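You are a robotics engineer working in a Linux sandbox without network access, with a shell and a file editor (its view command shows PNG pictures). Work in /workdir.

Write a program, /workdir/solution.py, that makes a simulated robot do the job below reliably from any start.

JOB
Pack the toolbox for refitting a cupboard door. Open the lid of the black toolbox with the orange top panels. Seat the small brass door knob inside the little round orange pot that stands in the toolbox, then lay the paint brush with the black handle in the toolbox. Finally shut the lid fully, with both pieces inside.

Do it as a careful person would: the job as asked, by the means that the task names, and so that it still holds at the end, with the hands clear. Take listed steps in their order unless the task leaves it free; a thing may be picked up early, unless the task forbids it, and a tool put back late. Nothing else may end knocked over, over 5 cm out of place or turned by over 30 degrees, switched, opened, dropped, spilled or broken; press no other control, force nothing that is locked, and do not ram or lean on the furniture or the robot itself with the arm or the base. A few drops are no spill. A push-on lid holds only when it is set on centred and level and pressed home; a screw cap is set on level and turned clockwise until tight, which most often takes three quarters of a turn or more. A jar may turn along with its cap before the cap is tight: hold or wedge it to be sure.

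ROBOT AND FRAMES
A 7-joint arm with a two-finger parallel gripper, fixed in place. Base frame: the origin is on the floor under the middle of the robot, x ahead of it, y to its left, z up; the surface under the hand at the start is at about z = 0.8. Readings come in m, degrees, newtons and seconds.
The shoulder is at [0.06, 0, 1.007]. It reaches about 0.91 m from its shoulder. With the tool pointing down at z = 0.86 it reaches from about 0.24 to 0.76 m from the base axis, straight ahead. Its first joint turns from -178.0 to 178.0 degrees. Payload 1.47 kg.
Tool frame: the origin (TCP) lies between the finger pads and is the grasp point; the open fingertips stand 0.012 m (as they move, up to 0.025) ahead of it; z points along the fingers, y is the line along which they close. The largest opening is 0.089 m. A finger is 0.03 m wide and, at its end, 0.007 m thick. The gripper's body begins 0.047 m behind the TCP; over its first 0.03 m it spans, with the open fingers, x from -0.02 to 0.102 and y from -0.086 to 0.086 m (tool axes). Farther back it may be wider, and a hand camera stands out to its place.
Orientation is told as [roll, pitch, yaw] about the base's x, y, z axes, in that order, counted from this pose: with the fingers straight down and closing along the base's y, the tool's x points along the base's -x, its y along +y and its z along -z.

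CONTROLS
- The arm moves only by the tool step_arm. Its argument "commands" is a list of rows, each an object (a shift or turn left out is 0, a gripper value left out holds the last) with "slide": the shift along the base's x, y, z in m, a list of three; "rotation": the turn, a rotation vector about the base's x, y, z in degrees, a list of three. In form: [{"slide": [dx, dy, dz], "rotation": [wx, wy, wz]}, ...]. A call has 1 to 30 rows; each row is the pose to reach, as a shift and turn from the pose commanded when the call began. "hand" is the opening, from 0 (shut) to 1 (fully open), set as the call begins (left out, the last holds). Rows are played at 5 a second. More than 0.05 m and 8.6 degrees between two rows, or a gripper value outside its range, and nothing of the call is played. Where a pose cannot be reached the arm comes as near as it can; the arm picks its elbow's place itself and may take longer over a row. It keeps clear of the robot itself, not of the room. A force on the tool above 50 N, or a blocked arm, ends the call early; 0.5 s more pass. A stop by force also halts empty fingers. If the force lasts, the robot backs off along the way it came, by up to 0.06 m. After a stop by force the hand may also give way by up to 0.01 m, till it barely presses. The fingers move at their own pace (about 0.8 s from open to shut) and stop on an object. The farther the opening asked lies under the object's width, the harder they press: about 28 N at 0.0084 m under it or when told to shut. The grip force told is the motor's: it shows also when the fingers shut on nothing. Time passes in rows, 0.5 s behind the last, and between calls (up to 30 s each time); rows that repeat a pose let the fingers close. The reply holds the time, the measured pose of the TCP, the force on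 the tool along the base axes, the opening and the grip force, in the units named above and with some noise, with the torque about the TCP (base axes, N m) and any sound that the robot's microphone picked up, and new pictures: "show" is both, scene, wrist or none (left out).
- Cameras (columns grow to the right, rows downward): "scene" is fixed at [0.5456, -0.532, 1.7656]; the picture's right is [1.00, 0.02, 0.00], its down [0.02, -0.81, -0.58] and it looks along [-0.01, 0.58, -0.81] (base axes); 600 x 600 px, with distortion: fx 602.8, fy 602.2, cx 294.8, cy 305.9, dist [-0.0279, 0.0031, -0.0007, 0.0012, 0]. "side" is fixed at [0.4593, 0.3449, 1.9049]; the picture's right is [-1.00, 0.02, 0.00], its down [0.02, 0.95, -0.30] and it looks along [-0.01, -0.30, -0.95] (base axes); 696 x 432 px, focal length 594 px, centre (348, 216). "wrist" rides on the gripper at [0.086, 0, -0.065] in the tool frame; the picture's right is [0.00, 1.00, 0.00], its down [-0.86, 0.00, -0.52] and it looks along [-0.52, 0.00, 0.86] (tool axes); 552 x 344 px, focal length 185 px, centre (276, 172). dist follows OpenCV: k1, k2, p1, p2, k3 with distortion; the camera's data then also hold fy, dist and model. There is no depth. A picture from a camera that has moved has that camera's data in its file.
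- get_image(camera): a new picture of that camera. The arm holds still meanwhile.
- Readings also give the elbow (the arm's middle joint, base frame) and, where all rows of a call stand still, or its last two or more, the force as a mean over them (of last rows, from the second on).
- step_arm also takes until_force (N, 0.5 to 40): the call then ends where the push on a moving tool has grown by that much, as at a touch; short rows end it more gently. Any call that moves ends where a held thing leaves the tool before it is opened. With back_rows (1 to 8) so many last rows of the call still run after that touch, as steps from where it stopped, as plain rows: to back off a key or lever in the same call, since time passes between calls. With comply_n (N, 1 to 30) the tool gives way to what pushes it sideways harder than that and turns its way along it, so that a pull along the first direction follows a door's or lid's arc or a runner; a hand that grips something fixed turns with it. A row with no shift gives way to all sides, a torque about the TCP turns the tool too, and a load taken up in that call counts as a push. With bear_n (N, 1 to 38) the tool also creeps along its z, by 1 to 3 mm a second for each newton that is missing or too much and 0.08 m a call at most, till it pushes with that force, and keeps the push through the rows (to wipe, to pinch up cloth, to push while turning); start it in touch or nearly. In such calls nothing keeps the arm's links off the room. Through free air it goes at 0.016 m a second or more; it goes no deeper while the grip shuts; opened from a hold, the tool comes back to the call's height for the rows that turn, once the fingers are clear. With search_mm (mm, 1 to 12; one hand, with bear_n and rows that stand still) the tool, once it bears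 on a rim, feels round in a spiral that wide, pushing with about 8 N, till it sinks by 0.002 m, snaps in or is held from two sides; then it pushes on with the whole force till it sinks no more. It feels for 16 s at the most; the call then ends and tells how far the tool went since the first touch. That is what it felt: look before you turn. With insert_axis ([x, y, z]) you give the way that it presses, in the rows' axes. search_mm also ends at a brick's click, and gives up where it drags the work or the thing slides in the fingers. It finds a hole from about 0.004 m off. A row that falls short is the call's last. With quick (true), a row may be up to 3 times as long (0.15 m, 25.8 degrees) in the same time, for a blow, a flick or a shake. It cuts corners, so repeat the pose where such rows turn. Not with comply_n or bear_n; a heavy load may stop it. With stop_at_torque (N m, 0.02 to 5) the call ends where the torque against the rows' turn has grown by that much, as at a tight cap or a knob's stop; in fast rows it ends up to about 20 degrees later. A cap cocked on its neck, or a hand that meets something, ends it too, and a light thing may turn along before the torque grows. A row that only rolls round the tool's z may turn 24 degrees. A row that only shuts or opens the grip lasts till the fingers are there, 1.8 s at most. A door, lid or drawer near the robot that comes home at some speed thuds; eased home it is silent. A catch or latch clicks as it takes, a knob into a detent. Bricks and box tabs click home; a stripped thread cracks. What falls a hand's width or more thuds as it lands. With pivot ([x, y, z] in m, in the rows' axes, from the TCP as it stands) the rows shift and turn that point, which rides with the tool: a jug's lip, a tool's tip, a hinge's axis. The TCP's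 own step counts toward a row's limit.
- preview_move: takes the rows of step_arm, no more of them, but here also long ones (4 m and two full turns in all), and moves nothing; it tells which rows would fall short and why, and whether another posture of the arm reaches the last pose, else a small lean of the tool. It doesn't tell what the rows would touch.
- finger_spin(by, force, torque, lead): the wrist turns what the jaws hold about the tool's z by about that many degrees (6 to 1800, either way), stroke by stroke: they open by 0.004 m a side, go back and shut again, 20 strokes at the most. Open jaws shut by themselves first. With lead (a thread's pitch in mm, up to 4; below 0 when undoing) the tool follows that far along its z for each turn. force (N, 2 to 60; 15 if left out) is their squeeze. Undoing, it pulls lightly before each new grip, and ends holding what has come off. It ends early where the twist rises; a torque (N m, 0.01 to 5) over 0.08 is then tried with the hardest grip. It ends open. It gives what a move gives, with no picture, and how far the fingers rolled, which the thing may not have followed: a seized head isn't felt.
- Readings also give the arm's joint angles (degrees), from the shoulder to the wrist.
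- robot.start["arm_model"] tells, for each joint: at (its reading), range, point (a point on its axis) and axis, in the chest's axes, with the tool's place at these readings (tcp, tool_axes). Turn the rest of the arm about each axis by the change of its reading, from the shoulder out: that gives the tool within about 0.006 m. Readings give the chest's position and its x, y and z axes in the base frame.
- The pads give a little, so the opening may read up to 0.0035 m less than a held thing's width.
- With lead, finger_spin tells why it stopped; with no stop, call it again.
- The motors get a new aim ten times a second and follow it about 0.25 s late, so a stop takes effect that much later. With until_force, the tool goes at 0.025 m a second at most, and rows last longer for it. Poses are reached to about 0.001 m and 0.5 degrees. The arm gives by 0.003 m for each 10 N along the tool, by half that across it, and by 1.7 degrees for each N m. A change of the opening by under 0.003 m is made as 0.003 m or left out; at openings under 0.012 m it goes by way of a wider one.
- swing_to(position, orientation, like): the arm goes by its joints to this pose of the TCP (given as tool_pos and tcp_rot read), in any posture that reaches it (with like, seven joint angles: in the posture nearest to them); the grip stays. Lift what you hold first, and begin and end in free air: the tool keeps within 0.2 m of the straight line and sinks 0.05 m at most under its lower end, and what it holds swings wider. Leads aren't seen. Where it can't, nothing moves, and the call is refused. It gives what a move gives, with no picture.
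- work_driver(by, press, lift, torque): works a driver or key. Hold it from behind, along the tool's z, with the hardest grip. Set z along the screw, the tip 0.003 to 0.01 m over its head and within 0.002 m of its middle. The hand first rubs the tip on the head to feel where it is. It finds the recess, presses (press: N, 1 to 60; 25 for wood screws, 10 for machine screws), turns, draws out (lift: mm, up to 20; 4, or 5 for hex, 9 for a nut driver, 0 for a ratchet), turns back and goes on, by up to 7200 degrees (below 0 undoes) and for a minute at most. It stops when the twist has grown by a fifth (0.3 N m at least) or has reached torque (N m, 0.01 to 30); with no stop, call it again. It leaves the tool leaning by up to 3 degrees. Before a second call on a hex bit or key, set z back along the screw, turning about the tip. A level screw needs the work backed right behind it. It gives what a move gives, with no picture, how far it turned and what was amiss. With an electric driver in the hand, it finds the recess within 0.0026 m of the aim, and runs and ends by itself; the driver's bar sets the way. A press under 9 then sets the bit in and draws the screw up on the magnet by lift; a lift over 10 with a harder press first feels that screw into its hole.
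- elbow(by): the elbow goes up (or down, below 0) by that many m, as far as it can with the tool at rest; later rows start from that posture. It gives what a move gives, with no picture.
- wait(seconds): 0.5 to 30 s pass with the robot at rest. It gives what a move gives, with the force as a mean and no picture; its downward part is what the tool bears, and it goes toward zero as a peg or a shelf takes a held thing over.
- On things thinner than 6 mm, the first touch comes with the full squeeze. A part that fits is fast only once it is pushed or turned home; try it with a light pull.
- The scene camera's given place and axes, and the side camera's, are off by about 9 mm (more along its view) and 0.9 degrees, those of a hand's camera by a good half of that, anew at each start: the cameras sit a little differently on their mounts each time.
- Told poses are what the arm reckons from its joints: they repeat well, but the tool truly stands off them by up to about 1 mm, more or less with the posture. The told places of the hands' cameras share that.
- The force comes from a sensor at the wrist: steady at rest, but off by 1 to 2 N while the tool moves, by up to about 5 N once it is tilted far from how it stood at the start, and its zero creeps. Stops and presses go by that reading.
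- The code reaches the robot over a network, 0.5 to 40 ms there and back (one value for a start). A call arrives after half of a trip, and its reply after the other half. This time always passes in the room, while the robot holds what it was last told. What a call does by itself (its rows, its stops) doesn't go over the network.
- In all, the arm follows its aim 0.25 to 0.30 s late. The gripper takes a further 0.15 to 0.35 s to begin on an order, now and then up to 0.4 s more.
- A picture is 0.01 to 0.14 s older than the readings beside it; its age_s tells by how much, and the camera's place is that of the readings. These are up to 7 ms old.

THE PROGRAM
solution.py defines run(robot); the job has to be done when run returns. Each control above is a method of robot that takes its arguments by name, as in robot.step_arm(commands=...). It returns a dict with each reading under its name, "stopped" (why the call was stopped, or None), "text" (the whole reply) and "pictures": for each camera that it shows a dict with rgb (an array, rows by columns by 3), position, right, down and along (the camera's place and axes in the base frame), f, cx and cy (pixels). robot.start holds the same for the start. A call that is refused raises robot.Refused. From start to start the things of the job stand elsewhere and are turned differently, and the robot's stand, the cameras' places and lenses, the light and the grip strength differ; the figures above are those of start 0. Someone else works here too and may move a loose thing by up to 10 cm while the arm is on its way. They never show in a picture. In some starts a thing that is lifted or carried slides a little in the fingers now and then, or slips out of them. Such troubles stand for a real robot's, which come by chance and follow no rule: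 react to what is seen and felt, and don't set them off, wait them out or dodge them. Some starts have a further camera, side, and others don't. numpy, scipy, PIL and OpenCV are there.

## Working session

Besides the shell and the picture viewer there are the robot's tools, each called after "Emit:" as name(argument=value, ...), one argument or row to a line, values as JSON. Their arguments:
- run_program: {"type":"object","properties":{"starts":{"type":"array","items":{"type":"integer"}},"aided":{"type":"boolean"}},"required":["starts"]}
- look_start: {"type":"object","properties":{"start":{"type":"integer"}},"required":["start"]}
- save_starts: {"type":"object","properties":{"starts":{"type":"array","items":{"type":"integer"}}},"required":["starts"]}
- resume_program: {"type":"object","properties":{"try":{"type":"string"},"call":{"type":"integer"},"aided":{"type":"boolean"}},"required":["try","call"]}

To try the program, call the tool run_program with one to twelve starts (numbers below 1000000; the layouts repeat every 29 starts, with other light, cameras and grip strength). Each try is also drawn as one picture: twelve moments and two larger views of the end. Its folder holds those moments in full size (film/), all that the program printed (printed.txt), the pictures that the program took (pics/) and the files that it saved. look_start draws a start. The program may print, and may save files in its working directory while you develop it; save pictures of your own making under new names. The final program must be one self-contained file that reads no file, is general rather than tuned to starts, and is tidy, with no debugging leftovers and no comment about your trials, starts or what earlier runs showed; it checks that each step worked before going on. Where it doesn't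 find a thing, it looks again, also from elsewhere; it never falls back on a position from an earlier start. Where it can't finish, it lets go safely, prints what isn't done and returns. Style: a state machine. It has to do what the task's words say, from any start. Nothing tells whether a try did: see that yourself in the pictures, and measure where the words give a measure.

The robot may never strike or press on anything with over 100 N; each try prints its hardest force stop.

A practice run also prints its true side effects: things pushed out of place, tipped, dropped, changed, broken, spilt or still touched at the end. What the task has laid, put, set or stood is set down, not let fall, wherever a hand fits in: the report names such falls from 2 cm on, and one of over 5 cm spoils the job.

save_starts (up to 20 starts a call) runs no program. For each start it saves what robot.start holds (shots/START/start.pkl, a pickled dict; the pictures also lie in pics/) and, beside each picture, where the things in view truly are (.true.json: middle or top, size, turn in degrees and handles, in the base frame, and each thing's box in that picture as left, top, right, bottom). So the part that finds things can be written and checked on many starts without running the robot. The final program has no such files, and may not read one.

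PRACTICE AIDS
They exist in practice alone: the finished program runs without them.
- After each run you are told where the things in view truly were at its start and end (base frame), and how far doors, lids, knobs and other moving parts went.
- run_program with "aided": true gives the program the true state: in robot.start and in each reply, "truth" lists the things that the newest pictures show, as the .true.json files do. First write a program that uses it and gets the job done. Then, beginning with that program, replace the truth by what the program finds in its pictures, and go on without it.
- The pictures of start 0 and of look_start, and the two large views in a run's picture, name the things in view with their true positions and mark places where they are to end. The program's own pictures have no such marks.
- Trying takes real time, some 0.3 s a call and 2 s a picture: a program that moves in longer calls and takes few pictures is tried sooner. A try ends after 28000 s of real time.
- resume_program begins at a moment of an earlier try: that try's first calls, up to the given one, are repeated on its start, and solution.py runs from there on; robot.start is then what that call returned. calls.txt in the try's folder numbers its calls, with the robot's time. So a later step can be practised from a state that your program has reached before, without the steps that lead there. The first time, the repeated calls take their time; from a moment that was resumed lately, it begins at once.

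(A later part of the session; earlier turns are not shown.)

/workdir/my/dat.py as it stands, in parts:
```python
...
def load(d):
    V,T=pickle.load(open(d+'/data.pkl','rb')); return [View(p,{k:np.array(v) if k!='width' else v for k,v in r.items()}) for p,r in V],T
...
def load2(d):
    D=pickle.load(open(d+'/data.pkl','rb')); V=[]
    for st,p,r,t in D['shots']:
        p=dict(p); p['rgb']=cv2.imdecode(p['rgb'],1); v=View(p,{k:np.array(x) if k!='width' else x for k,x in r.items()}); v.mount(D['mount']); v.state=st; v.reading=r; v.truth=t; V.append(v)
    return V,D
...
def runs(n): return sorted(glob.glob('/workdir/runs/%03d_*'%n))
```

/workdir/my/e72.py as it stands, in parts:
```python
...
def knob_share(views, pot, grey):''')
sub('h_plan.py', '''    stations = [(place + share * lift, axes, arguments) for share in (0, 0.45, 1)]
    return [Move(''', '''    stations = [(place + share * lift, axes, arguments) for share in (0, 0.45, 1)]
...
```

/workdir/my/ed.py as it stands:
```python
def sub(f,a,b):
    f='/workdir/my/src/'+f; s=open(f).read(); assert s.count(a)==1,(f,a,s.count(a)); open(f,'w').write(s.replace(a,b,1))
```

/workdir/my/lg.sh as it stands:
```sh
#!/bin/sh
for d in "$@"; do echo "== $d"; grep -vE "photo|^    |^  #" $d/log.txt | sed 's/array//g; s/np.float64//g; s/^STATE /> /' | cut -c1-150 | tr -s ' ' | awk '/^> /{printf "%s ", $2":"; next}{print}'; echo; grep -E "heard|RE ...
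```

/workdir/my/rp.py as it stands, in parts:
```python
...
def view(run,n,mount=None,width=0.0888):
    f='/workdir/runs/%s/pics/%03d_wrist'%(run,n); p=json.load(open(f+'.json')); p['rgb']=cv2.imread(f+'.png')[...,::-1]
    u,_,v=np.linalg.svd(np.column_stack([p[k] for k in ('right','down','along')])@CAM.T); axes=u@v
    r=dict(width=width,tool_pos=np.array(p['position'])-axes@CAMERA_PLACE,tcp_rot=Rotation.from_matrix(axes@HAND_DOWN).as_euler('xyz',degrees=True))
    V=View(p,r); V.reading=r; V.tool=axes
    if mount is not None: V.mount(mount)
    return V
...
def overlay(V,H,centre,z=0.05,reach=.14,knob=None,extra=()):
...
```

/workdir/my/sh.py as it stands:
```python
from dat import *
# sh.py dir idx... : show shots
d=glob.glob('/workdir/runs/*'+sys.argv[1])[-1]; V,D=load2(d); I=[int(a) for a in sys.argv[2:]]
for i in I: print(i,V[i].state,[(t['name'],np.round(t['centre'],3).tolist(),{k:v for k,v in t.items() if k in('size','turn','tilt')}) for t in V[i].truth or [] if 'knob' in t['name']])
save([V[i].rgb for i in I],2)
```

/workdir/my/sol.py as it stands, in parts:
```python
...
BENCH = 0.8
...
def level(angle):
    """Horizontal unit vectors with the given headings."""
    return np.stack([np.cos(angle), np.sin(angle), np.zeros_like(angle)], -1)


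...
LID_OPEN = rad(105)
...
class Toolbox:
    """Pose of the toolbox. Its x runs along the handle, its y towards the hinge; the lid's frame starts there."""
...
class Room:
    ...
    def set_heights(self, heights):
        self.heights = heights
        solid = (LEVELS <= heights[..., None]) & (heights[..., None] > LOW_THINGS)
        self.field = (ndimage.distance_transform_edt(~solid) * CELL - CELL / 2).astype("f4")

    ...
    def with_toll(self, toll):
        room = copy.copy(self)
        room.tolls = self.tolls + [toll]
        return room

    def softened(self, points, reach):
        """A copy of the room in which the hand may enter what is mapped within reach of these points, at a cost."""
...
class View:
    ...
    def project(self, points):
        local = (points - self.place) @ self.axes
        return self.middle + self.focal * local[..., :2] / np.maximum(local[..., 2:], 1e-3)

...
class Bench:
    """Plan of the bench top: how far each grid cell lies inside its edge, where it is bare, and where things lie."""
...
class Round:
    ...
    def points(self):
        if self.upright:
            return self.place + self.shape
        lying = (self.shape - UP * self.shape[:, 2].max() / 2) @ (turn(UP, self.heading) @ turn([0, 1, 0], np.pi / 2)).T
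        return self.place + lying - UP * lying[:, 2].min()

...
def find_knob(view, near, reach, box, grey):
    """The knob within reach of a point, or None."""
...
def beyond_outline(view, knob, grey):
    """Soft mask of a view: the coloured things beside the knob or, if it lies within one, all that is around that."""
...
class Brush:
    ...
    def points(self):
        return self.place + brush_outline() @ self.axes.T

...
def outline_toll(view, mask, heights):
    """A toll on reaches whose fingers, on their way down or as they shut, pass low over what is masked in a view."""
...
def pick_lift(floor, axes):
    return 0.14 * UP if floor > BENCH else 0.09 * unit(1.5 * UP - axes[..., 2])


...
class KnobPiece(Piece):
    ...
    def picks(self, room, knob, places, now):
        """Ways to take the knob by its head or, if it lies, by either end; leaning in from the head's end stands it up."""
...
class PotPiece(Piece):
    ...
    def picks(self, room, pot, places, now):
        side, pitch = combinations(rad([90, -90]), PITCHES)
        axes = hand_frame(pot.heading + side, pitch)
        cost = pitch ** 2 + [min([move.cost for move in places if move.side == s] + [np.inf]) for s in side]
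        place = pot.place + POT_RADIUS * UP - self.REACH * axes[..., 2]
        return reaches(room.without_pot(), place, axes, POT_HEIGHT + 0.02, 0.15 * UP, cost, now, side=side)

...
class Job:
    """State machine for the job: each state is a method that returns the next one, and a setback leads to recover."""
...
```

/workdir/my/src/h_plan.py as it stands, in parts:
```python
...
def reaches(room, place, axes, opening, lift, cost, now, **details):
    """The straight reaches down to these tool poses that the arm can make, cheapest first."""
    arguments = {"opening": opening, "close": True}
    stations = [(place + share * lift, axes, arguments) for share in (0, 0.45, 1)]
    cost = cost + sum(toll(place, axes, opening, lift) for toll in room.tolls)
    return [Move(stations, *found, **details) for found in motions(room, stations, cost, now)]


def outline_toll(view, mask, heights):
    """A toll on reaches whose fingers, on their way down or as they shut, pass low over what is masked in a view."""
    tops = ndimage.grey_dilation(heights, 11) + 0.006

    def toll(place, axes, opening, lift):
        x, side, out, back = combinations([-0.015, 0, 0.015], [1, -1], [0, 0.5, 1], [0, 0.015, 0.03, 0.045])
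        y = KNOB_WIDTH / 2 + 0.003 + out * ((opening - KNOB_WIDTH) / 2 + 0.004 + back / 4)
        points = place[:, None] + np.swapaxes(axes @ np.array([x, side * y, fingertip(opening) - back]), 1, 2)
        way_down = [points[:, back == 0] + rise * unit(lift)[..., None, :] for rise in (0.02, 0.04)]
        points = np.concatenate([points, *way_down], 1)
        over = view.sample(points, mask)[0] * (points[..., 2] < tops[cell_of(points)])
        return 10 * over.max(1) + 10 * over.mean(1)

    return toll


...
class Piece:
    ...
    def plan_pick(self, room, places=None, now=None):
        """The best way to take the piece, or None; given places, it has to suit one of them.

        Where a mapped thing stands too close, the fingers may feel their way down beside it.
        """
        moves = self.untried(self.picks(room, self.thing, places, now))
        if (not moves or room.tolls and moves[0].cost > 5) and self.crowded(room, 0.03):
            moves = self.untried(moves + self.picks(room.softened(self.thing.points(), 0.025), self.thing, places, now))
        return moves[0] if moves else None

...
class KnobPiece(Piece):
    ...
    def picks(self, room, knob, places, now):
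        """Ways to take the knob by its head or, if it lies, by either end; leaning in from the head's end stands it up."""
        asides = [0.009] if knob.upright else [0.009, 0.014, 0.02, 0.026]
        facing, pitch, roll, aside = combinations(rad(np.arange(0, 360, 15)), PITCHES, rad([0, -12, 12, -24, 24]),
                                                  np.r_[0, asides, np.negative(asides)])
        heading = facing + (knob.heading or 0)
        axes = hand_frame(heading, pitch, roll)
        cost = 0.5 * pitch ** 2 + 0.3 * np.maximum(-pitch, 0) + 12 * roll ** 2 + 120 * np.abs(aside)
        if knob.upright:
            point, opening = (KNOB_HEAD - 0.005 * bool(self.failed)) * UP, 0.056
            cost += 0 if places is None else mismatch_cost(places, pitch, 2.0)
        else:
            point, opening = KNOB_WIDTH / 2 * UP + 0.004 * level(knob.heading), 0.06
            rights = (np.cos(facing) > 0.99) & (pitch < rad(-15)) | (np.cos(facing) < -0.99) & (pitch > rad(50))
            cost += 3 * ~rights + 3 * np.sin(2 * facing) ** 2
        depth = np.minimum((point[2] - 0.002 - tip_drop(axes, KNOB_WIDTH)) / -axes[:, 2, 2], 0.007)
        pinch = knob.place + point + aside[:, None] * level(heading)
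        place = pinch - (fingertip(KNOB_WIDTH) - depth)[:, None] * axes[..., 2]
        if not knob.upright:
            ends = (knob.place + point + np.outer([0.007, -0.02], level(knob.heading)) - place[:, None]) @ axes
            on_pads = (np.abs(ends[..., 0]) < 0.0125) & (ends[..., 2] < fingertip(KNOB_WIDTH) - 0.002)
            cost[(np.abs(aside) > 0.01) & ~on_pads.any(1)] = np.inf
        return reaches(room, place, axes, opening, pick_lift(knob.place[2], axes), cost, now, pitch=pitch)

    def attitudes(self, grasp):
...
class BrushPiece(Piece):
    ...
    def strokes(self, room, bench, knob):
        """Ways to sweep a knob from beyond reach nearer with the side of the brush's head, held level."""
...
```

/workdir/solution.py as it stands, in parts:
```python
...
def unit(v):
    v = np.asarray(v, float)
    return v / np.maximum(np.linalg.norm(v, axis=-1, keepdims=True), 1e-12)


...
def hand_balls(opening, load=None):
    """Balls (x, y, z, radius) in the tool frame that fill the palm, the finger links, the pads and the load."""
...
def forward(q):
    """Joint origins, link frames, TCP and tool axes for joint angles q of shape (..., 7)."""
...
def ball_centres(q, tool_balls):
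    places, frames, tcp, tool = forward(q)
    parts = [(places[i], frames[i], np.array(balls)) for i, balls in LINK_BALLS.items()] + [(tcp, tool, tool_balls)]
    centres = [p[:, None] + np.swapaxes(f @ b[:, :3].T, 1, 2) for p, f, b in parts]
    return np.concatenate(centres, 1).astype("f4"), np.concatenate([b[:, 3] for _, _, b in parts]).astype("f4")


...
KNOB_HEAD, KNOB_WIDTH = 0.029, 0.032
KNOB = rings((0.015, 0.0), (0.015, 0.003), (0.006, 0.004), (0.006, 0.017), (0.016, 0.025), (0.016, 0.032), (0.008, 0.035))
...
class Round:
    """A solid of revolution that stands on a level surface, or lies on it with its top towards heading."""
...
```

Emit:
run_program(
  starts=[1,2,3,4],
  aided=true,
)

```text
start 1: the program ran to its end; ended at 835 s after 467 calls; force stops 0; side effects: none; picture: runs/039_start1/film.png
truly, at the start (base frame, m): toolbox lid middle [0.798, -0.053, 0.935], turned to -0.0 degrees (shut 0.0, open 105.0); cupboard knob middle [0.373, 0.373, 0.817], turned 18.0 degrees; paint brush middle [0.455, -0.041, 0.808], turned -88.0 degrees; toolbox middle [0.798, -0.053, 0.857], turned 90.0 degrees
truly, at the end (base frame, m): toolbox lid middle [0.798, -0.053, 0.935], turned to -0.0 degrees (shut 0.0, open 105.0); cupboard knob middle [0.373, 0.373, 0.817], turned 18.0 degrees; paint brush middle [0.455, -0.041, 0.808], turned -88.0 degrees; toolbox middle [0.798, -0.053, 0.857], turned 90.0 degrees; paint kettle middle [0.317, -0.12, 0.843], turned 180.0 degrees; paper sheet middle [0.315, 0.075, 0.8], its own corners [[0.387, 0.192, 0.8], [0.201, 0.153, 0.8], [0.242, -0.043, 0.8], [0.428, -0.003, 0.801]], 100% lying open; stirring stick middle [0.268, 0.129, 0.803], turned -107.0 degrees; stirring stick middle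 [0.304, 0.117, 0.803], turned -109.0 degrees; stirring stick middle [0.34, 0.105, 0.803], turned -109.0 degrees; paper strip middle [0.493, -0.03, 0.8], its own corners [[0.561, 0.14, 0.8], [0.426, 0.14, 0.8], [0.425, -0.2, 0.8], [0.56, -0.2, 0.8]], 100% lying open; paint brush middle [0.52, -0.051, 0.808], turned -93.0 degrees
truly, parts that move: toolbox lid turns from 0 (shut) to 105 (open) degrees: -0 at the start, -0 to -0 on the way, -0 at the end; ultrasonic bath start button slides from 0 (shut) to 4 (open) mm: -0 at the start, -0 to -0 on the way, -0 at the end; fuse tester switch turns from 0 (shut) to 56 (open) degrees: -0 at the start, -0 to -0 on the way, -0 at the end; hot air station switch turns from 0 (shut) to 56 (open) degrees: -0 at the start, -0 to -0 on the way, -0 at the end; hot air station heat dial turns from 0 (shut) to 180 (open) degrees: 0 at the start, 0 to 0 on the way, 0 at the end
415 1 904.6407980918884

start 2: the program ran to its end; ended at 835 s after 458 calls; force stops 0; side effects: none; picture: runs/039_start2/film.png
truly, at the start (base frame, m): toolbox lid middle [0.543, -0.104, 0.935], turned to -0.0 degrees (shut 0.0, open 105.0); cupboard knob middle [0.741, 0.47, 0.817], turned -3.0 degrees; paint brush middle [0.459, 0.345, 0.808], turned -178.0 degrees; toolbox middle [0.543, -0.104, 0.857], turned -5.0 degrees
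truly, at the end (base frame, m): toolbox lid middle [0.543, -0.104, 0.935], turned to -0.0 degrees (shut 0.0, open 105.0); cupboard knob middle [0.741, 0.47, 0.817], turned -3.0 degrees; paint brush middle [0.459, 0.345, 0.808], turned -178.0 degrees; toolbox middle [0.543, -0.104, 0.857], turned -5.0 degrees; paint brush middle [0.449, 0.28, 0.808], turned 177.0 degrees; paper strip middle [0.47, 0.307, 0.8], its own corners [[0.64, 0.239, 0.8], [0.64, 0.374, 0.8], [0.3, 0.375, 0.8], [0.3, 0.24, 0.8]], 100% lying open; paint kettle middle [0.38, 0.483, 0.843], turned 90.0 degrees; stirring stick middle [0.605, 0.46, 0.803], turned 161.0 degrees; paper sheet middle [0.575, 0.485, 0.8], its own corners [[0.692, 0.413, 0.8], [0.653, 0.599, 0.8], [0.457, 0.558, 0.8], [0.497, 0.372, 0.801]], 100% lying open; stirring stick middle [0.617, 0.496, 0.803], turned 161.0 degrees; stirring stick middle [0.629, 0.532, 0.803], turned 163.0 degrees
truly, parts that move: toolbox lid turns from 0 (shut) to 105 (open) degrees: -0 at the start, -0 to -0 on the way, -0 at the end; ultrasonic bath start button slides from 0 (shut) to 4 (open) mm: -0 at the start, -0 to -0 on the way, -0 at the end; fuse tester switch turns from 0 (shut) to 56 (open) degrees: -0 at the start, -0 to -0 on the way, -0 at the end; hot air station switch turns from 0 (shut) to 56 (open) degrees: -0 at the start, -0 to -0 on the way, -0 at the end
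411 0 905.5778584480286

start 3: the program ran to its end; ended at 836 s after 466 calls; force stops 0; side effects: none; picture: runs/039_start3/film.png
truly, at the start (base frame, m): toolbox lid middle [0.456, -0.179, 0.935], turned to -0.0 degrees (shut 0.0, open 105.0); cupboard knob middle [0.441, -0.715, 0.817], turned 102.0 degrees; back box middle [0.58, -0.163, 0.828], turned -80.0 degrees; paint brush middle [0.698, -0.427, 0.808], turned 47.0 degrees; toolbox middle [0.456, -0.179, 0.857], turned 10.0 degrees
truly, at the end (base frame, m): toolbox lid middle [0.456, -0.179, 0.935], turned to -0.0 degrees (shut 0.0, open 105.0); cupboard knob middle [0.441, -0.715, 0.817], turned 102.0 degrees; back box middle [0.58, -0.163, 0.828], turned -80.0 degrees; paint brush middle [0.698, -0.427, 0.808], turned 47.0 degrees; toolbox middle [0.456, -0.179, 0.857], turned 10.0 degrees
truly, parts that move: toolbox lid turns from 0 (shut) to 105 (open) degrees: -0 at the start, -0 to -0 on the way, -0 at the end; ultrasonic bath start button slides from 0 (shut) to 4 (open) mm: -0 at the start, -0 to -0 on the way, -0 at the end; fuse tester switch turns from 0 (shut) to 56 (open) degrees: -0 at the start, -0 to -0 on the way, -0 at the end
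419 0 903.6401898860931

start 4: the program ran to its end; ended at 823 s after 454 calls; force stops 0; side effects: none; picture: runs/039_start4/film.png
truly, at the start (base frame, m): toolbox lid middle [0.823, -0.092, 0.935], turned to -0.0 degrees (shut 0.0, open 105.0); cupboard knob middle [0.372, 0.298, 0.817], turned -173.0 degrees; paint brush middle [0.455, -0.041, 0.808], turned -88.0 degrees; toolbox middle [0.823, -0.092, 0.857], turned 164.0 degrees; stirring stick middle [0.34, 0.105, 0.803], turned -109.0 degrees; stirring stick middle [0.304, 0.117, 0.803], turned -109.0 degrees; paper sheet middle [0.315, 0.075, 0.8], its own corners [[0.387, 0.192, 0.8], [0.201, 0.153, 0.8], [0.242, -0.043, 0.8], [0.428, -0.003, 0.801]], 100% lying open; stirring stick middle [0.268, 0.129, 0.803], turned -107.0 degrees; paint kettle middle [0.317, -0.12, 0.843], turned 180.0 degrees
truly, at the end (base frame, m): toolbox lid middle [0.823, -0.092, 0.935], turned to -0.0 degrees (shut 0.0, open 105.0); cupboard knob middle [0.372, 0.298, 0.817], turned -173.0 degrees; paint brush middle [0.455, -0.041, 0.808], turned -88.0 degrees; toolbox middle [0.823, -0.092, 0.857], turned 164.0 degrees; stirring stick middle [0.268, 0.129, 0.803], turned -107.0 degrees; stirring stick middle [0.304, 0.117, 0.803], turned -109.0 degrees; stirring stick middle [0.34, 0.105, 0.803], turned -109.0 degrees; finished tray middle [0.52, 0.41, 0.82], turned -90.0 degrees; paper sheet middle [0.315, 0.075, 0.8], its own corners [[0.387, 0.192, 0.8], [0.201, 0.153, 0.8], [0.242, -0.043, 0.8], [0.428, -0.003, 0.801]], 100% lying open
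truly, parts that move: toolbox lid turns from 0 (shut) to 105 (open) degrees: -0 at the start, -0 to -0 on the way, -0 at the end; ultrasonic bath start button slides from 0 (shut) to 4 (open) mm: -0 at the start, -0 to -0 on the way, -0 at the end; fuse tester switch turns from 0 (shut) to 56 (open) degrees: -0 at the start, -0 to -0 on the way, -0 at the end; hot air station switch turns from 0 (shut) to 56 (open) degrees: -0 at the start, -0 to -0 on the way, -0 at the end; hot air station heat dial turns from 0 (shut) to 180 (open) degrees: 0 at the start, 0 to 0 on the way, 0 at the end
407 0 903.8020963668823
```

```bash
cd /workdir/my; cp final_v6.py /workdir/solution.py; cat > t81.py <<'E'
from dat import *
np.set_printoptions(precision=0)
R=[]
for d in runs(39):
    for o in pickle.load(open(d+'/sw.pkl','rb')):
      for k,(a,g,r,s) in enumerate(o['tries']):
        t=forward(np.linspace(a,g,21))[2]; u=unit(t[-1]-t[0]); w=t-t[0]
        dev=np.linalg.norm(w-np.clip(w@u,0,np.linalg.norm(w[-1]))[:,None]*u,axis=1).max(); sink=min(t[0,2],t[-1,2])-t[:,2].min()
        if r is None: e=9; r=g
        else: c,_=ball_centres(np.array([g,r]),hand_balls(.089)); e=np.linalg.norm(c[0]-c[1],axis=1).max()
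        R.append((e,dev,sink,a,g,r,s,k))
E=np.array([r[:3] for r in R]); print(np.percentile(E*1000,[50,75,90,97,99,100],axis=0))
for r in sorted(R,key=lambda r:-r[0])[:22]+sorted(R,key=lambda r:-r[2])[:12]: print('%.3f %.3f %.3f'%r[:3],np.degrees(r[3]),np.degrees(r[4]),np.degrees(r[5]-r[4]),r[7])
E
python t81.py
```

```text
[[   3.   17.    0.]
 [   6.   28.    0.]
 [  11.   40.    3.]
 [  18.   56.   10.]
 [  30.   66.   21.]
 [9000.  139.   44.]]
9.000 0.021 0.000 [-15. -39. -22. 130.  36.  31. -60.] [-11. -66. -46. 137.   9.  47. -42.] [0. 0. 0. 0. 0. 0. 0.] 0
9.000 0.002 0.000 [-13. -58. -40. 135.  17.  43. -47.] [-11. -66. -46. 137.   9.  47. -42.] [0. 0. 0. 0. 0. 0. 0.] 4
0.111 0.059 0.000 [  3.   1.  -1. 128.  10.  -9.  34.] [-39.  28.   0. 129.  10. -57.  30.] [-39.  10.  48.  -2.   6.  -5. -30.] 0
0.062 0.030 0.000 [ 15.  26.  50.  51. -94. -57.  75.] [ 15.  33.  52.  55. -41. -58.  80.] [ 26.  -4. -57.  -5.  23.  -6.  20.] 0
0.051 0.002 0.000 [-129.  -43.   39.  132.   44.  122.  -91.] [-160.  -77.   35.  147.   63.  136. -158.] [ 9.  5. -1.  1. -1. -8.  5.] 0
0.044 0.010 0.000 [122. -57. -38. 145. -39. 110.  92.] [156. -70. -35. 155. -67. 117. 129.] [-8.  4.  3.  1.  2. -7. -3.] 0
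0.044 0.015 0.000 [ 38.  -0. -33. 131.   5.   1. -77.] [-18.  -1.   0. 123.   8.  25. -96.] [ 43.  -0. -43.   0.  -1.  -0.   1.] 0
0.039 0.012 0.000 [ 24.  -1. -43. 123.   7.  24. -95.] [ -59.   -1.   18.  116.   13.   48. -115.] [ 38.  -0. -38.   0.  -1.  -0.   0.] 0
0.037 0.010 0.000 [-27.   2.   5. 120.  -2.  75.  40.] [-68.   1.  35. 122.  25.  61. -51.] [ 35.  -0. -36.   0.   1.  -0.  -0.] 0
0.036 0.009 0.000 [-27.   4.  13. 118. -40.  84.  95.] [-71.   2.  35. 119. -43.  82. 132.] [ 34.  -0. -35.   0.   1.  -1.  -1.] 0
0.036 0.028 0.000 [ 95. -48. -17. 122. -77.  75.  27.] [128. -75. -35. 135. -51. 125.  32.] [-6.  4.  0.  1.  2. -5. -4.] 0
0.034 0.012 0.000 [ 41.   5. -16. 124. -94.  25. 107.] [  -3.   -0.    9.  124. -132.  -12.   78.] [ 33.  -0. -33.   1.   2.   0.  -3.] 0
0.034 0.009 0.000 [-108.  -16.   46.  116.   27.  117.  -31.] [-137.  -47.   43.  131.   45.  127.  -95.] [ 7.  4. -4.  1. -1. -5.  4.] 0
0.034 0.017 0.000 [-112.    3.   58.  120. -110.  -26.  -69.] [-153.   -0.   70.  126. -132.  -53.  -46.] [ 32.  -0. -33.   0.   0.  -0.  -0.] 0
0.032 0.025 0.013 [-111.  -60.   36.  135.   43.   87.  106.] [-117.  -69.   35.  152.   77.  125.   88.] [ 6.  3. -2.  0. -2. -6.  1.] 0
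0.032 0.026 0.000 [-35.   2.  24. 111.  80.  -3. -94.] [  1.  -1.  -5. 110.  42.  29. -61.] [-31.  -0.  31.   0.   1.   0.  -1.] 0
0.030 0.010 0.000 [-152.  -71.   34.  148.   62.  127. -153.] [-122.  -50.   19.  140.   50.  128. -125.] [ 8.  2. -4.  1. -1. -4.  3.] 0
0.030 0.037 0.000 [124. -52. -34. 148.  69. -22.  38.] [127. -55. -35. 149. 111. -71.  78.] [-6.  3.  3. -0.  3.  5. -3.] 0
0.029 0.012 0.002 [ 74. -50. -32. 140. -57.  97.  58.] [ 96. -81. -35. 164. -97. 103. 102.] [-5.  3.  1. -0.  2. -5.  0.] 0
0.029 0.015 0.000 [122. -71. -35. 136. -50. 120.  28.] [ 90. -46. -48. 129. -53. 106.  81.] [-6.  4.  2.  0.  3. -4. -3.] 0
0.026 0.030 0.000 [-13.   5.  17. 102. -70.   9.  62.] [ -52.    1.   27.  105. -111.  -33.   29.] [ 25.  -0. -25.   0.   1.  -0.  -0.] 0
0.026 0.004 0.002 [ 10.  -4.  20. 110. -21.  80. -65.] [  41.    0.    0.  106.  -28.   98. -102.] [-25.  -0.  25.   0.  -0.   0.   0.] 0
0.001 0.075 0.044 [-10.  39.  42.  90. -44.  46. -73.] [ -15.   60.   70.   85.    6.   91. -143.] [-0. -0.  0.  0.  0. -0. -0.] 0
0.001 0.062 0.042 [ 23. -46.   1. 154.  12.  41.  71.] [-13. -40.   0. 146. -42.  90. 162.] [-0.  0.  0. -0.  0.  0. -0.] 0
0.002 0.054 0.034 [ -44.  -21.  -36.  128.   12.   98. -166.] [ -20.   -7.  -46.  122.  -37.   51. -122.] [-1.  0.  1. -0.  1. -0. -1.] 0
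0.007 0.051 0.034 [135.  15. -72. 122.  37.  49. 122.] [133.  17. -70. 123. -17.  96. 163.] [-1. -1.  2.  0. -1.  0.  1.] 0
0.013 0.046 0.034 [ -6.  53. -47.  40.  53.  91. 125.] [-15.  61. -70.  37.  23. 131. 143.] [-1. -2.  6.  1. -5. -1.  3.] 0
0.002 0.034 0.031 [ 14.  54.  64.  67. 114. -57.  97.] [ 13.  63.  70.  70. 165. -58. 102.] [-0.  0.  1.  0. -1. -0.  1.] 0
0.002 0.035 0.031 [  5.  28.  28.  78.  -0.  64. -61.] [ 13.  36.  35.  67. -49. 110. -83.] [ 0. -0. -1.  0.  0. -0.  0.] 0
0.002 0.048 0.030 [  54.   23.    2.   71.   18.  122. -143.] [  36.   20.   -7.   78.  -20.   76. -136.] [-1. -0.  1.  0. -0.  0.  0.] 0
0.002 0.034 0.030 [  25.   20.  -66.  109. -135.  -43.  -36.] [  49.   40.  -70.  102. -170.  -75.   -4.] [ 0.  0. -1.  0.  0.  0. -0.] 0
0.003 0.037 0.029 [  15.  -19.  -58.  131.   22.   80. -137.] [  4. -28. -50. 142. -28.  36. -78.] [-0.  0.  0. -0.  1. -0. -0.] 0
0.001 0.052 0.028 [ -84.   33.   52.  106.   34.   19. -114.] [ -39.    5.    8.  113.   -2.   54. -137.] [-0. -0.  0.  0. -0.  0.  0.] 0
0.020 0.051 0.026 [ -78.  -30.   26.  127.   -4.   52. -151.] [-104.  -33.   29.  129.   54.   92. -158.] [ 7.  2. -4.  1. -2. -3.  2.] 0
```

```bash
cd /workdir/my; ./lg.sh /workdir/runs/035_start454 | cut -c1-200 | head -50; grep -n "HOOK" /workdir/runs/035_*/log.txt; grep -n -A12 "HOOK drop" /workdir/runs/035_start454/log.txt | cut -c1-150; grep -n "photo\|^pick\|^search" /workdir/runs/035_start454/log.txt | sed -n 25,60p | cut -c1-150
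```

```text
== /workdir/runs/035_start454
survey: BIN ((0.7199999094009399, -0.25599998235702515), (0.1040000170469284, 0.13599997758865356), 0.0)
prepare: direct the knob 0.6819146381091078
direct the brush None
fetch: search the brush [0.8 0.285 0.8 ] (([0.8 , 0.285, 0.8 ]), None)
pick the brush [0.79 0.31 0.834] pitch/roll [20. 16.] cost 0.9 1 [0. 0. 0.]
park: park the brush [ 0.614 -0.356 0.835] 1.761844913923305
short of place [ 0. -0. 0.004]
prepare: direct the knob 0.6819146381091078
direct the brush 0.15643488387483617
open_lid: grip [ 0. 0. -30. 0. -20.] off 4.0
inspect: pot [ 0.124 -0.007 0.806] True share 1.3260368e-18 brush False
fetch: search the knob [ 0.822 -0.159 0.8 ] (([ 0.819, -0.158, 0.8 ]), None)
pick the knob [ 0.81 -0.158 0.844] pitch/roll [30. 0.] cost 0.8 [-0.001 0. 0. ]
HOOK drop inside [ 0.711 -0.271 0.8 ]
SETBACK fetch the knob slipped out of the fingers
recover: inspect: pot [ 0.123 -0.007 0.806] True share 5.1399212e-18 brush False
fetch: search the knob [ 0.701 -0.254 0.8 ] (([ 0.745, -0.298, 0.8 ]), (5.131268000863329))
search the knob [ 0.745 -0.298 0.8 ] (([ 0.744, -0.296, 0.8 ]), (5.131268000863329))
pick the knob [ 0.728 -0.282 0.838] pitch/roll [30. 24.] cost 17.1 [-0.001 -0.003 0. ]
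SETBACK fetch the fingers did not get hold of the knob
recover: inspect: pot [ 0.123 -0.005 0.806] True share 2.7329665e-19 brush False
fetch: search the knob [ 0.744 -0.296 0.8 ] (([ 0.758, -0.317, 0.8 ]), (4.817108735504349))
pick the knob [ 0.743 -0.313 0.838] pitch/roll [30. 24.] cost 16.5 [ 0. -0.002 0. ]
stow: park: park the knob [ 0.736 -0.083 0.839] 2.3510166339068483
short of place [0.002 0. 0.009]
fetch: search the knob [ 0.748 -0.092 0.8 ] (([ 0.748, -0.091, 0.8 ]), (4.4505895925855405))
pick the knob [ 0.741 -0.101 0.834] pitch/roll [-20. -12.] cost 1.2 None
SETBACK fetch the knob is not where it was
recover: inspect: pot [ 0.124 -0.007 0.806] True share 1.2849803e-18 brush False
fetch: search the knob [ 0.748 -0.091 0.8 ] (([ 0.748, -0.091, 0.8 ]), (4.4505895925855405))
pick the knob [ 0.742 -0.101 0.834] pitch/roll [-20. -12.] cost 1.2 None
SETBACK fetch the fingers did not get hold of the knob
recover: inspect: pot [ 0.126 -0.008 0.806] True share 5.671725e-20 brush False
fetch: search the knob [ 0.748 -0.091 0.8 ] (([ 0.753, -0.09 , 0.8 ]), (4.4505895925855405))
pick the knob [ 0.746 -0.1 0.834] pitch/roll [-20. -12.] cost 1.2 None
SETBACK fetch the fingers did not get hold of the knob
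recover: inspect: pot [ 0.124 -0.007 0.806] True share 5.4912056e-05 brush False
fetch: search the knob [ 0.753 -0.09 0.8 ] (([ 0.756, -0.091, 0.8 ]), (4.4505895925855405))
pick the knob [ 0.747 -0.093 0.831] pitch/roll [30. 0.] cost 3.2 [-0. 0.001 0. ]
stow: park: park the knob [ 0.716 -0.087 0.832] 1.1096897074420138
short of place [ 0.001 -0. 0.012]
SETBACK park the knob did not come down where it should
recover: inspect: pot [ 0.124 -0.005 0.806] True share 4.2046095e-20 brush False
stow: park: park the knob [ 0.716 -0.063 0.832] 1.1558878603993459
short of place [ 0.001 -0. 0.012]
fetch: search the knob [ 0.724 -0.068 0.8 ] (([ 0.723, -0.07 , 0.8 ]), (3.769911184307752))
pick the knob [ 0.715 -0.075 0.832] pitch/roll [-20. 0.] cost 0.2 None
SETBACK fetch the knob is not where it was
recover: inspect: pot [ 0.123 -0.007 0.806] True share 3.0839529e-18 brush False
/workdir/runs/035_start437/log.txt:74:HOOK none
/workdir/runs/035_start441/log.txt:51:HOOK none
/workdir/runs/035_start442/log.txt:51:HOOK none
/workdir/runs/035_start445/log.txt:70:HOOK drop outside [ 0.738 -0.147  0.8  ]
/workdir/runs/035_start446/log.txt:56:HOOK drop outside [ 0.716 -0.347  0.8  ]
/workdir/runs/035_start448/log.txt:35:HOOK none
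/workdir/runs/035_start450/log.txt:51:HOOK drop outside [ 0.721 -0.39   0.8  ]
/workdir/runs/035_start451/log.txt:51:HOOK none
/workdir/runs/035_start453/log.txt:71:HOOK drop outside [ 0.795 -0.225  0.8  ]
/workdir/runs/035_start454/log.txt:71:HOOK drop inside [ 0.711 -0.271  0.8  ]
/workdir/runs/035_start455/log.txt:51:HOOK drop outside [ 0.752 -0.344  0.8  ]
/workdir/runs/035_start458/log.txt:152:HOOK drop outside [ 0.666 -0.157  0.8  ]
71:HOOK drop inside [ 0.711 -0.271  0.8  ]
72-  #99 t179 step_arm 3 {'until_force': 5} [ 0.701 -0.254  0.882] w0.0320 F [ 0.1  0.6 -0.6] 
73-  #100 t180 step_arm 1 {'hand': 0.506} [ 0.701 -0.254  0.882] w0.0449 F [ 0.   0.6 -0.3] 
74-  #101 t182 step_arm 3 {} [ 0.701 -0.254  0.962] w0.0449 F [ 0.2  0.4 -0.5] 
75-  #102 t183 step_arm 1 {'hand': 0.0} [ 0.701 -0.254  0.962] w0.0000 F [ 0.2  0.4 -0.1] 
76-SETBACK fetch the knob slipped out of the fingers
77-STATE recover
78-  #103 t184 step_arm 1 {} [ 0.701 -0.254  0.962] w0.0000 F [ 0.3  0.5 -0.1] 
79-STATE inspect
80-  #106 t190 step_arm 1 {'hand': 1.0} [0.546 0.083 1.02 ] w0.0888 F [-0.1  0.4  0. ] 
81-  #107 photo 29
82-  #109 photo 30
83-pot [ 0.123 -0.007  0.806] True share 5.1399212e-18 brush False
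32:pick the brush [0.79  0.31  0.834] pitch/roll [20. 16.] cost 0.9 1 [0. 0. 0.]
50:  #71 photo 23
56:  #77 photo 24
59:  #84 photo 25
60:  #86 photo 26
63:  #89 photo 27
64:search the knob [ 0.822 -0.159  0.8  ] (array([ 0.819, -0.158,  0.8  ]), None)
66:  #93 photo 28
67:pick the knob [ 0.81  -0.158  0.844] pitch/roll [30.  0.] cost 0.8  [-0.001  0.     0.   ]
81:  #107 photo 29
82:  #109 photo 30
85:  #112 photo 31
86:search the knob [ 0.701 -0.254  0.8  ] (array([ 0.745, -0.298,  0.8  ]), np.float64(5.131268000863329))
87:  #114 photo 32
88:search the knob [ 0.745 -0.298  0.8  ] (array([ 0.744, -0.296,  0.8  ]), np.float64(5.131268000863329))
90:  #118 photo 33
91:pick the knob [ 0.728 -0.282  0.838] pitch/roll [30. 24.] cost 17.1  [-0.001 -0.003  0.   ]
100:  #126 photo 34
101:  #128 photo 35
104:  #131 photo 36
105:search the knob [ 0.744 -0.296  0.8  ] (array([ 0.758, -0.317,  0.8  ]), np.float64(4.817108735504349))
107:  #135 photo 37
108:pick the knob [ 0.743 -0.313  0.838] pitch/roll [30. 24.] cost 16.5  [ 0.    -0.002  0.   ]
123:  #148 photo 38
124:search the knob [ 0.748 -0.092  0.8  ] (array([ 0.748, -0.091,  0.8  ]), np.float64(4.4505895925855405))
126:  #151 photo 39
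127:pick the knob [ 0.741 -0.101  0.834] pitch/roll [-20. -12.] cost 1.2  None
132:  #155 photo 40
133:  #157 photo 41
136:  #159 photo 42
137:search the knob [ 0.748 -0.091  0.8  ] (array([ 0.748, -0.091,  0.8  ]), np.float64(4.4505895925855405))
139:  #163 photo 43
140:pick the knob [ 0.742 -0.101  0.834] pitch/roll [-20. -12.] cost 1.2  None
148:  #170 photo 44
149:  #172 photo 45
152:  #174 photo 46
```

```bash
cd /workdir/my; python sh.py 035_start454 32 33 36 37 38 39
```

```text
32 fetch [('cupboard knob', [0.744, -0.294, 0.82], {'size': [0.032, 0.03, 0.035], 'tilt': 90})]
33 fetch [('cupboard knob', [0.744, -0.294, 0.82], {'size': [0.032, 0.03, 0.035], 'tilt': 90})]
36 fetch [('cupboard knob', [0.757, -0.314, 0.82], {'size': [0.032, 0.03, 0.035], 'tilt': 90})]
37 fetch [('cupboard knob', [0.757, -0.314, 0.82], {'size': [0.032, 0.03, 0.035], 'tilt': 90})]
38 fetch [('cupboard knob', [0.748, -0.088, 0.82], {'size': [0.032, 0.03, 0.035], 'tilt': 90})]
39 fetch [('cupboard knob', [0.748, -0.088, 0.82], {'size': [0.032, 0.03, 0.035], 'tilt': 90})]
```

View /workdir/my/v.png

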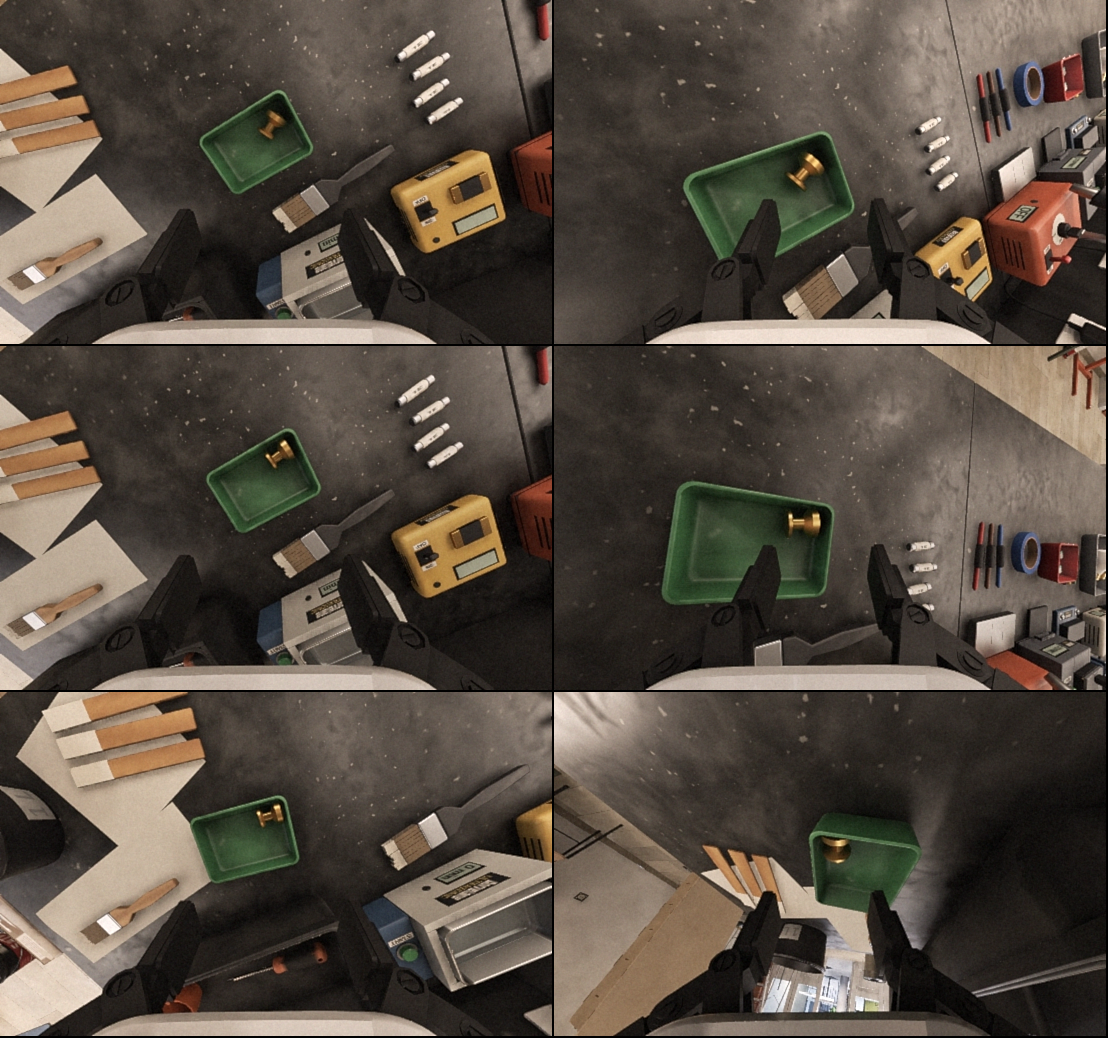

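```bash
cd /workdir/my; cat > t83.py <<'E'
from dat import *
import sol
sol.log=lambda *a:None
from rp import overlay
def setup(run,lid=LID_OPEN):
    V,D=load2(glob.glob('/workdir/runs/'+run)[0])
    class R: start={'joint angles':[-20,10,0,70,0,60,0],'width':.089,'tool_pos':[.4,0,1.2],'tcp_rot':[0,0,0]}
    J=Job(R); J.room.set_heights(D['heights']); J.room.box=Toolbox(*D['home'],lid); J.grey=D['grey']; J.bench=Bench.__new__(Bench); J.bench.__dict__.update(D['bench'])
    return J,V
def draw(J,v,k,m,mask=None):
    B=hand_balls(m.opening)[-8:] if m else []
    return overlay(v,J.room.heights,k.place,z=.04,knob=k,reach=.1,extra=[(m.place+m.axes@b[:3],b[3]) for b in B])
if __name__=='__main__':
  J,V=setup('035_start454'); ims=[]
  for i in (32,36):
    v=V[i]; k=find_knob(v,np.array([.745,-.3,.8]),.1,J.box,J.grey); J.knob.thing=k
    mask=beyond_outline(v,k,J.grey); toll=outline_toll(v,mask,J.room.heights); room=J.room.with_toll(toll); soft=room.softened(k.points(),.025)
    M=J.knob.picks(soft,k,None,J.arm.q); print(len(M),len(J.knob.picks(room,k,None,J.arm.q)))
    def info(m):
        a=(m.place[None],m.axes[None],m.opening,pick_lift(BENCH,m.axes[None])); return 'cost %.1f'%m.cost,[round(float(t(*a)[0]),1) for t in soft.tolls],'pitch %.0f roll %.0f'%tuple(np.degrees([m.pitch,np.arcsin(m.axes[2,1])])),'across %.2f'%abs(m.axes[:,1]@level(k.heading)),((m.place-k.place)@level(k.heading)).round(3)
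    for m in M[:3]: print(*info(m))
    G=[m for m in M if abs(m.axes[:,1]@level(k.heading))<.3]
    for m in G[:4]: print('  ',*info(m))
    c=v.project(k.place).astype(int); im=(v.rgb*(1-.6*mask[...,None])+150*mask[...,None]*[1,0,1]).clip(0,255).astype('u1')[max(c[1]-83,0):c[1]+84,c[0]-83:c[0]+84,::-1]
    ims.append(np.hstack([cv2.resize(im,(501,501)),draw(J,v,k,M[0]),draw(J,v,k,G[0] if G else None)]))
  cv2.imwrite('v.png',np.vstack(ims))
E
python t83.py
```

```text
35 0
cost 16.5 [3.1, 2.9] pitch 30 roll 24 across 0.65 -0.019
cost 16.7 [3.1, 2.9] pitch -30 roll -24 across 0.65 -0.019
cost 18.7 [10.3, 2.9] pitch 10 roll 24 across 0.91 -0.005
136 6
cost 16.5 [10.8, -0.0] pitch 30 roll 24 across 0.91 -0.006
cost 16.8 [11.8, -0.0] pitch 30 roll 12 across 0.98 -0.0
cost 17.1 [11.9, -0.0] pitch 30 roll 12 across 0.94 0.003
```

View /workdir/my/v.png

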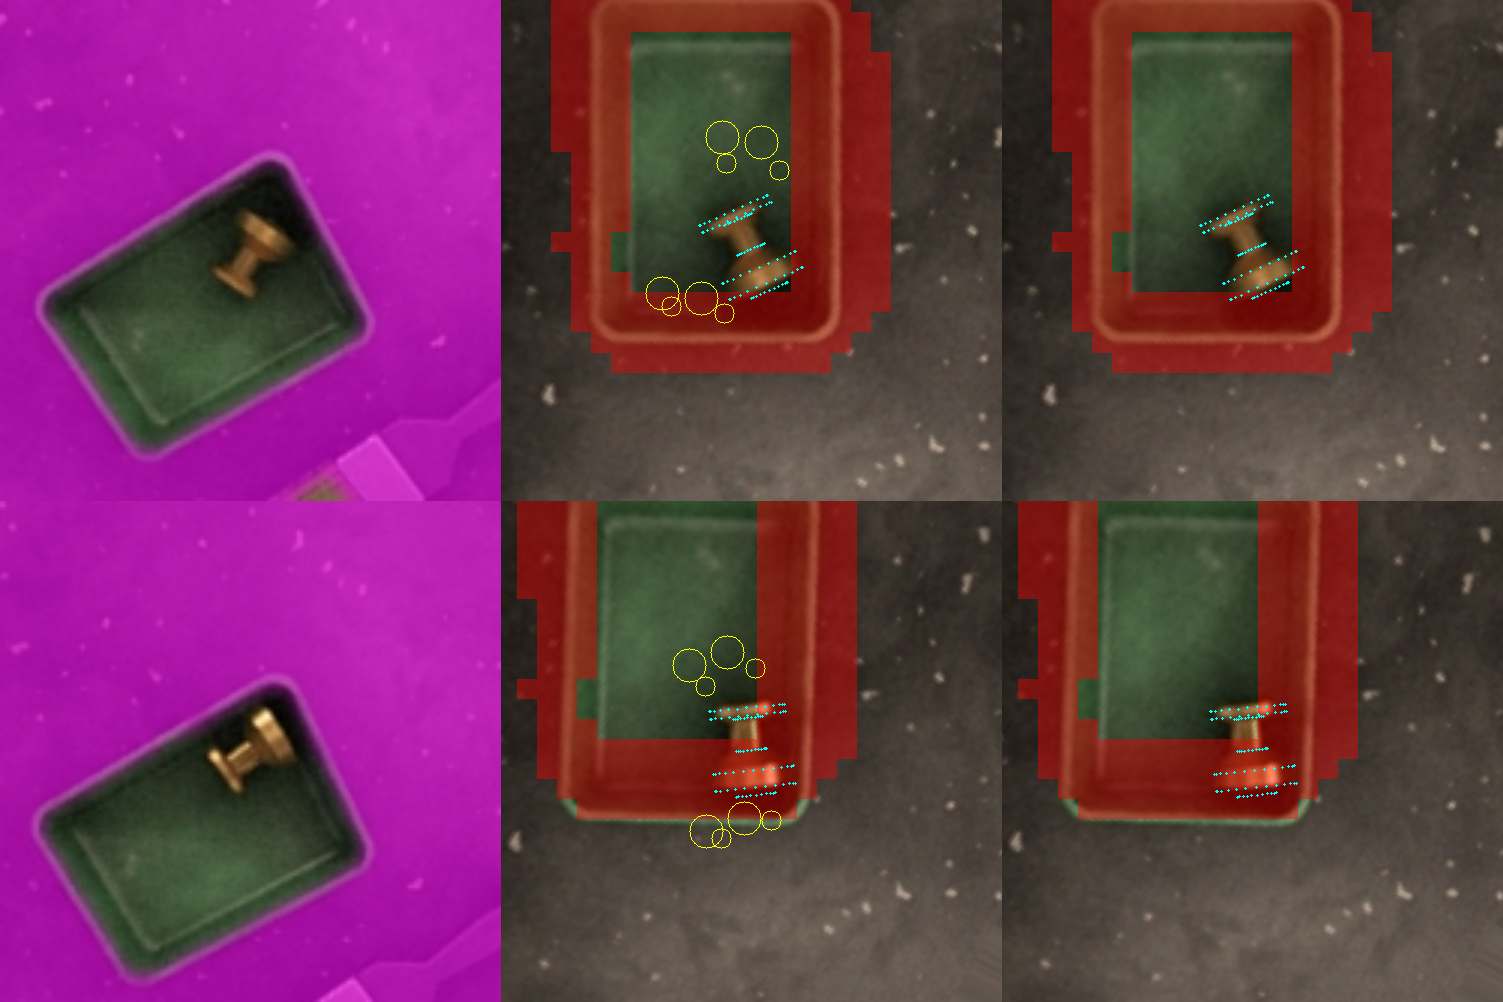

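```bash
cd /workdir/my; cp -r src src_v7; cat > p1.py <<'E'
from ed import sub
sub('h_plan.py','''    """A toll on reaches whose fingers, on their way down or as they shut, pass low over what is masked in a view."""
''','''    """A toll on reaches whose fingers pass low over what is masked in a view; they may not shut from within it."""
''')
sub('h_plan.py','''        return 10 * over.max(1) + 10 * over.mean(1)
''','''        straddles = over[:, np.flatnonzero((x == 0) & (out == 0.5) & (back == 0))].max(1) > 0.7
        return np.where(straddles, np.inf, 10 * over.max(1) + 10 * over.mean(1))
''')
sub('h_plan.py','''room.softened(self.thing.points(), 0.025)''','''room.softened(self.thing.points(), 0.04)''')
sub('h_plan.py','''            cost[(np.abs(aside) > 0.01) & ~on_pads.any(1)] = np.inf
        return reaches(room, place, axes, opening, pick_lift(knob.place[2], axes), cost, now, pitch=pitch)
''','''            cost[~on_pads.any(1)] = np.inf
        options = [(opening, cost)]
        if room.tolls:
            options.append((KNOB_WIDTH + 0.012, np.where(knob.upright | (np.sin(2 * facing) ** 2 < 0.3), cost + 1, np.inf)))
        lift = pick_lift(knob.place[2], axes)
        return [move for width, price in options for move in reaches(room, place, axes, width, lift, price, now, pitch=pitch)]
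''')
E
PYTHONPATH=. python p1.py; ./mk.sh; cp final_v6.py /workdir/solution.py
sed -i 's/M=J.knob.picks(soft,k,None,J.arm.q);/t0=time.time(); M=J.knob.untried(J.knob.picks(soft,k,None,J.arm.q)); print(time.time()-t0);/; s/softened(k.points(),.025)/softened(k.points(),.04)/; s/return .cost %.1f.%m.cost,/return "cost %.1f"%m.cost,m.opening,/' t83.py; python t83.py
```

```text
0.30411243438720703
439 0
cost 10.7 0.044 [0.1, 2.9] pitch 20 roll 0 across 0.26 -0.021
cost 10.7 0.044 [0.4, 1.1] pitch 10 roll 0 across 0.26 -0.024
cost 10.7 0.044 [0.4, 1.1] pitch -10 roll 0 across 0.26 -0.024
   cost 10.7 0.044 [0.1, 2.9] pitch 20 roll 0 across 0.26 -0.021
   cost 10.7 0.044 [0.4, 1.1] pitch 10 roll 0 across 0.26 -0.024
   cost 10.7 0.044 [0.4, 1.1] pitch -10 roll 0 across 0.26 -0.024
   cost 10.8 0.044 [0.1, 2.9] pitch -20 roll 0 across 0.26 -0.021
0.24779295921325684
154 0
cost 16.5 0.06 [10.8, -0.0] pitch 30 roll 24 across 0.91 -0.006
cost 17.1 0.06 [11.9, -0.0] pitch 30 roll 12 across 0.94 0.003
cost 17.3 0.06 [11.9, -0.0] pitch -30 roll -12 across 0.94 0.003
   cost 21.7 0.044 [9.4, 4.0] pitch 30 roll -12 across 0.25 -0.019
   cost 21.8 0.044 [11.1, 4.0] pitch 42 roll -12 across 0.00 -0.022
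   cost 21.9 0.06 [11.7, 4.0] pitch 30 roll 0 across 0.26 -0.013
   cost 22.0 0.044 [9.1, 4.0] pitch 20 roll -12 across 0.25 -0.021
```

```bash
cd /workdir/my; python - <<'E'
from ed import sub
sub('h_plan.py','''(x == 0) & (out == 0.5) & (back == 0))].max(1) > 0.7''','''(x == 0) & (out == 0.5))].max(1) > 0.7''')
E
./mk.sh; cp final_v6.py /workdir/solution.py; python t83.py; cp v.png v1.png; python t74.py; cp v.png v2.png
cat > t84.py <<'E'
from t83 import *
J,V=setup('035_start437',0.0)
for p in ([.893,.396,.8],[.902,.398,.8]):
    k=Round(KNOB,p,0.05); J.knob.thing=k
    print(J.knob.plan_pick(J.room), len(J.brush.strokes(J.room,J.bench,k)))
im=overlay(V[35],J.room.heights,k.place-[.1,0,0],z=0.0,knob=k,reach=.3); cv2.imwrite('v.png',np.hstack([im,cv2.resize(cv2.imread('v2.png'),(751,501))]))
E
python t84.py
```

```text
0.2552022933959961
353 0
cost 10.7 0.044 [0.1, 2.9] pitch 20 roll 0 across 0.26 -0.021
cost 10.7 0.044 [0.4, 1.1] pitch 10 roll 0 across 0.26 -0.024
cost 10.7 0.044 [0.4, 1.1] pitch -10 roll 0 across 0.26 -0.024
   cost 10.7 0.044 [0.1, 2.9] pitch 20 roll 0 across 0.26 -0.021
   cost 10.7 0.044 [0.4, 1.1] pitch 10 roll 0 across 0.26 -0.024
   cost 10.7 0.044 [0.4, 1.1] pitch -10 roll 0 across 0.26 -0.024
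   cost 10.8 0.044 [0.1, 2.9] pitch -20 roll 0 across 0.26 -0.021
0.1961958408355713
94 0
cost 16.5 0.06 [10.8, -0.0] pitch 30 roll 24 across 0.91 -0.006
cost 18.4 0.06 [10.9, -0.0] pitch 30 roll 24 across 0.88 -0.004
cost 18.7 0.06 [10.9, -0.0] pitch -30 roll -24 across 0.88 -0.004
   cost 21.7 0.044 [9.4, 4.0] pitch 30 roll -12 across 0.25 -0.019
   cost 21.8 0.044 [11.1, 4.0] pitch 42 roll -12 across 0.00 -0.022
   cost 21.9 0.06 [11.7, 4.0] pitch 30 roll 0 across 0.26 -0.013
   cost 22.0 0.044 [9.1, 4.0] pitch 20 roll -12 across 0.25 -0.021
cost 0.2 toll 0.0 pitch 30 roll 0 0.2s 1
cost 10.2 toll 0.1 pitch 30 roll -12 0.6s 1
cost 4.4 toll 0.0 pitch -30 roll 12 0.2s 1
cost 6.2 toll 2.2 pitch -20 roll -12 0.5s 1
cost 4.1 toll 0.1 pitch -20 roll -12 0.2s 1
cost 11.5 toll 0.1 pitch 20 roll -12 0.6s 1
None 0
None 0
```

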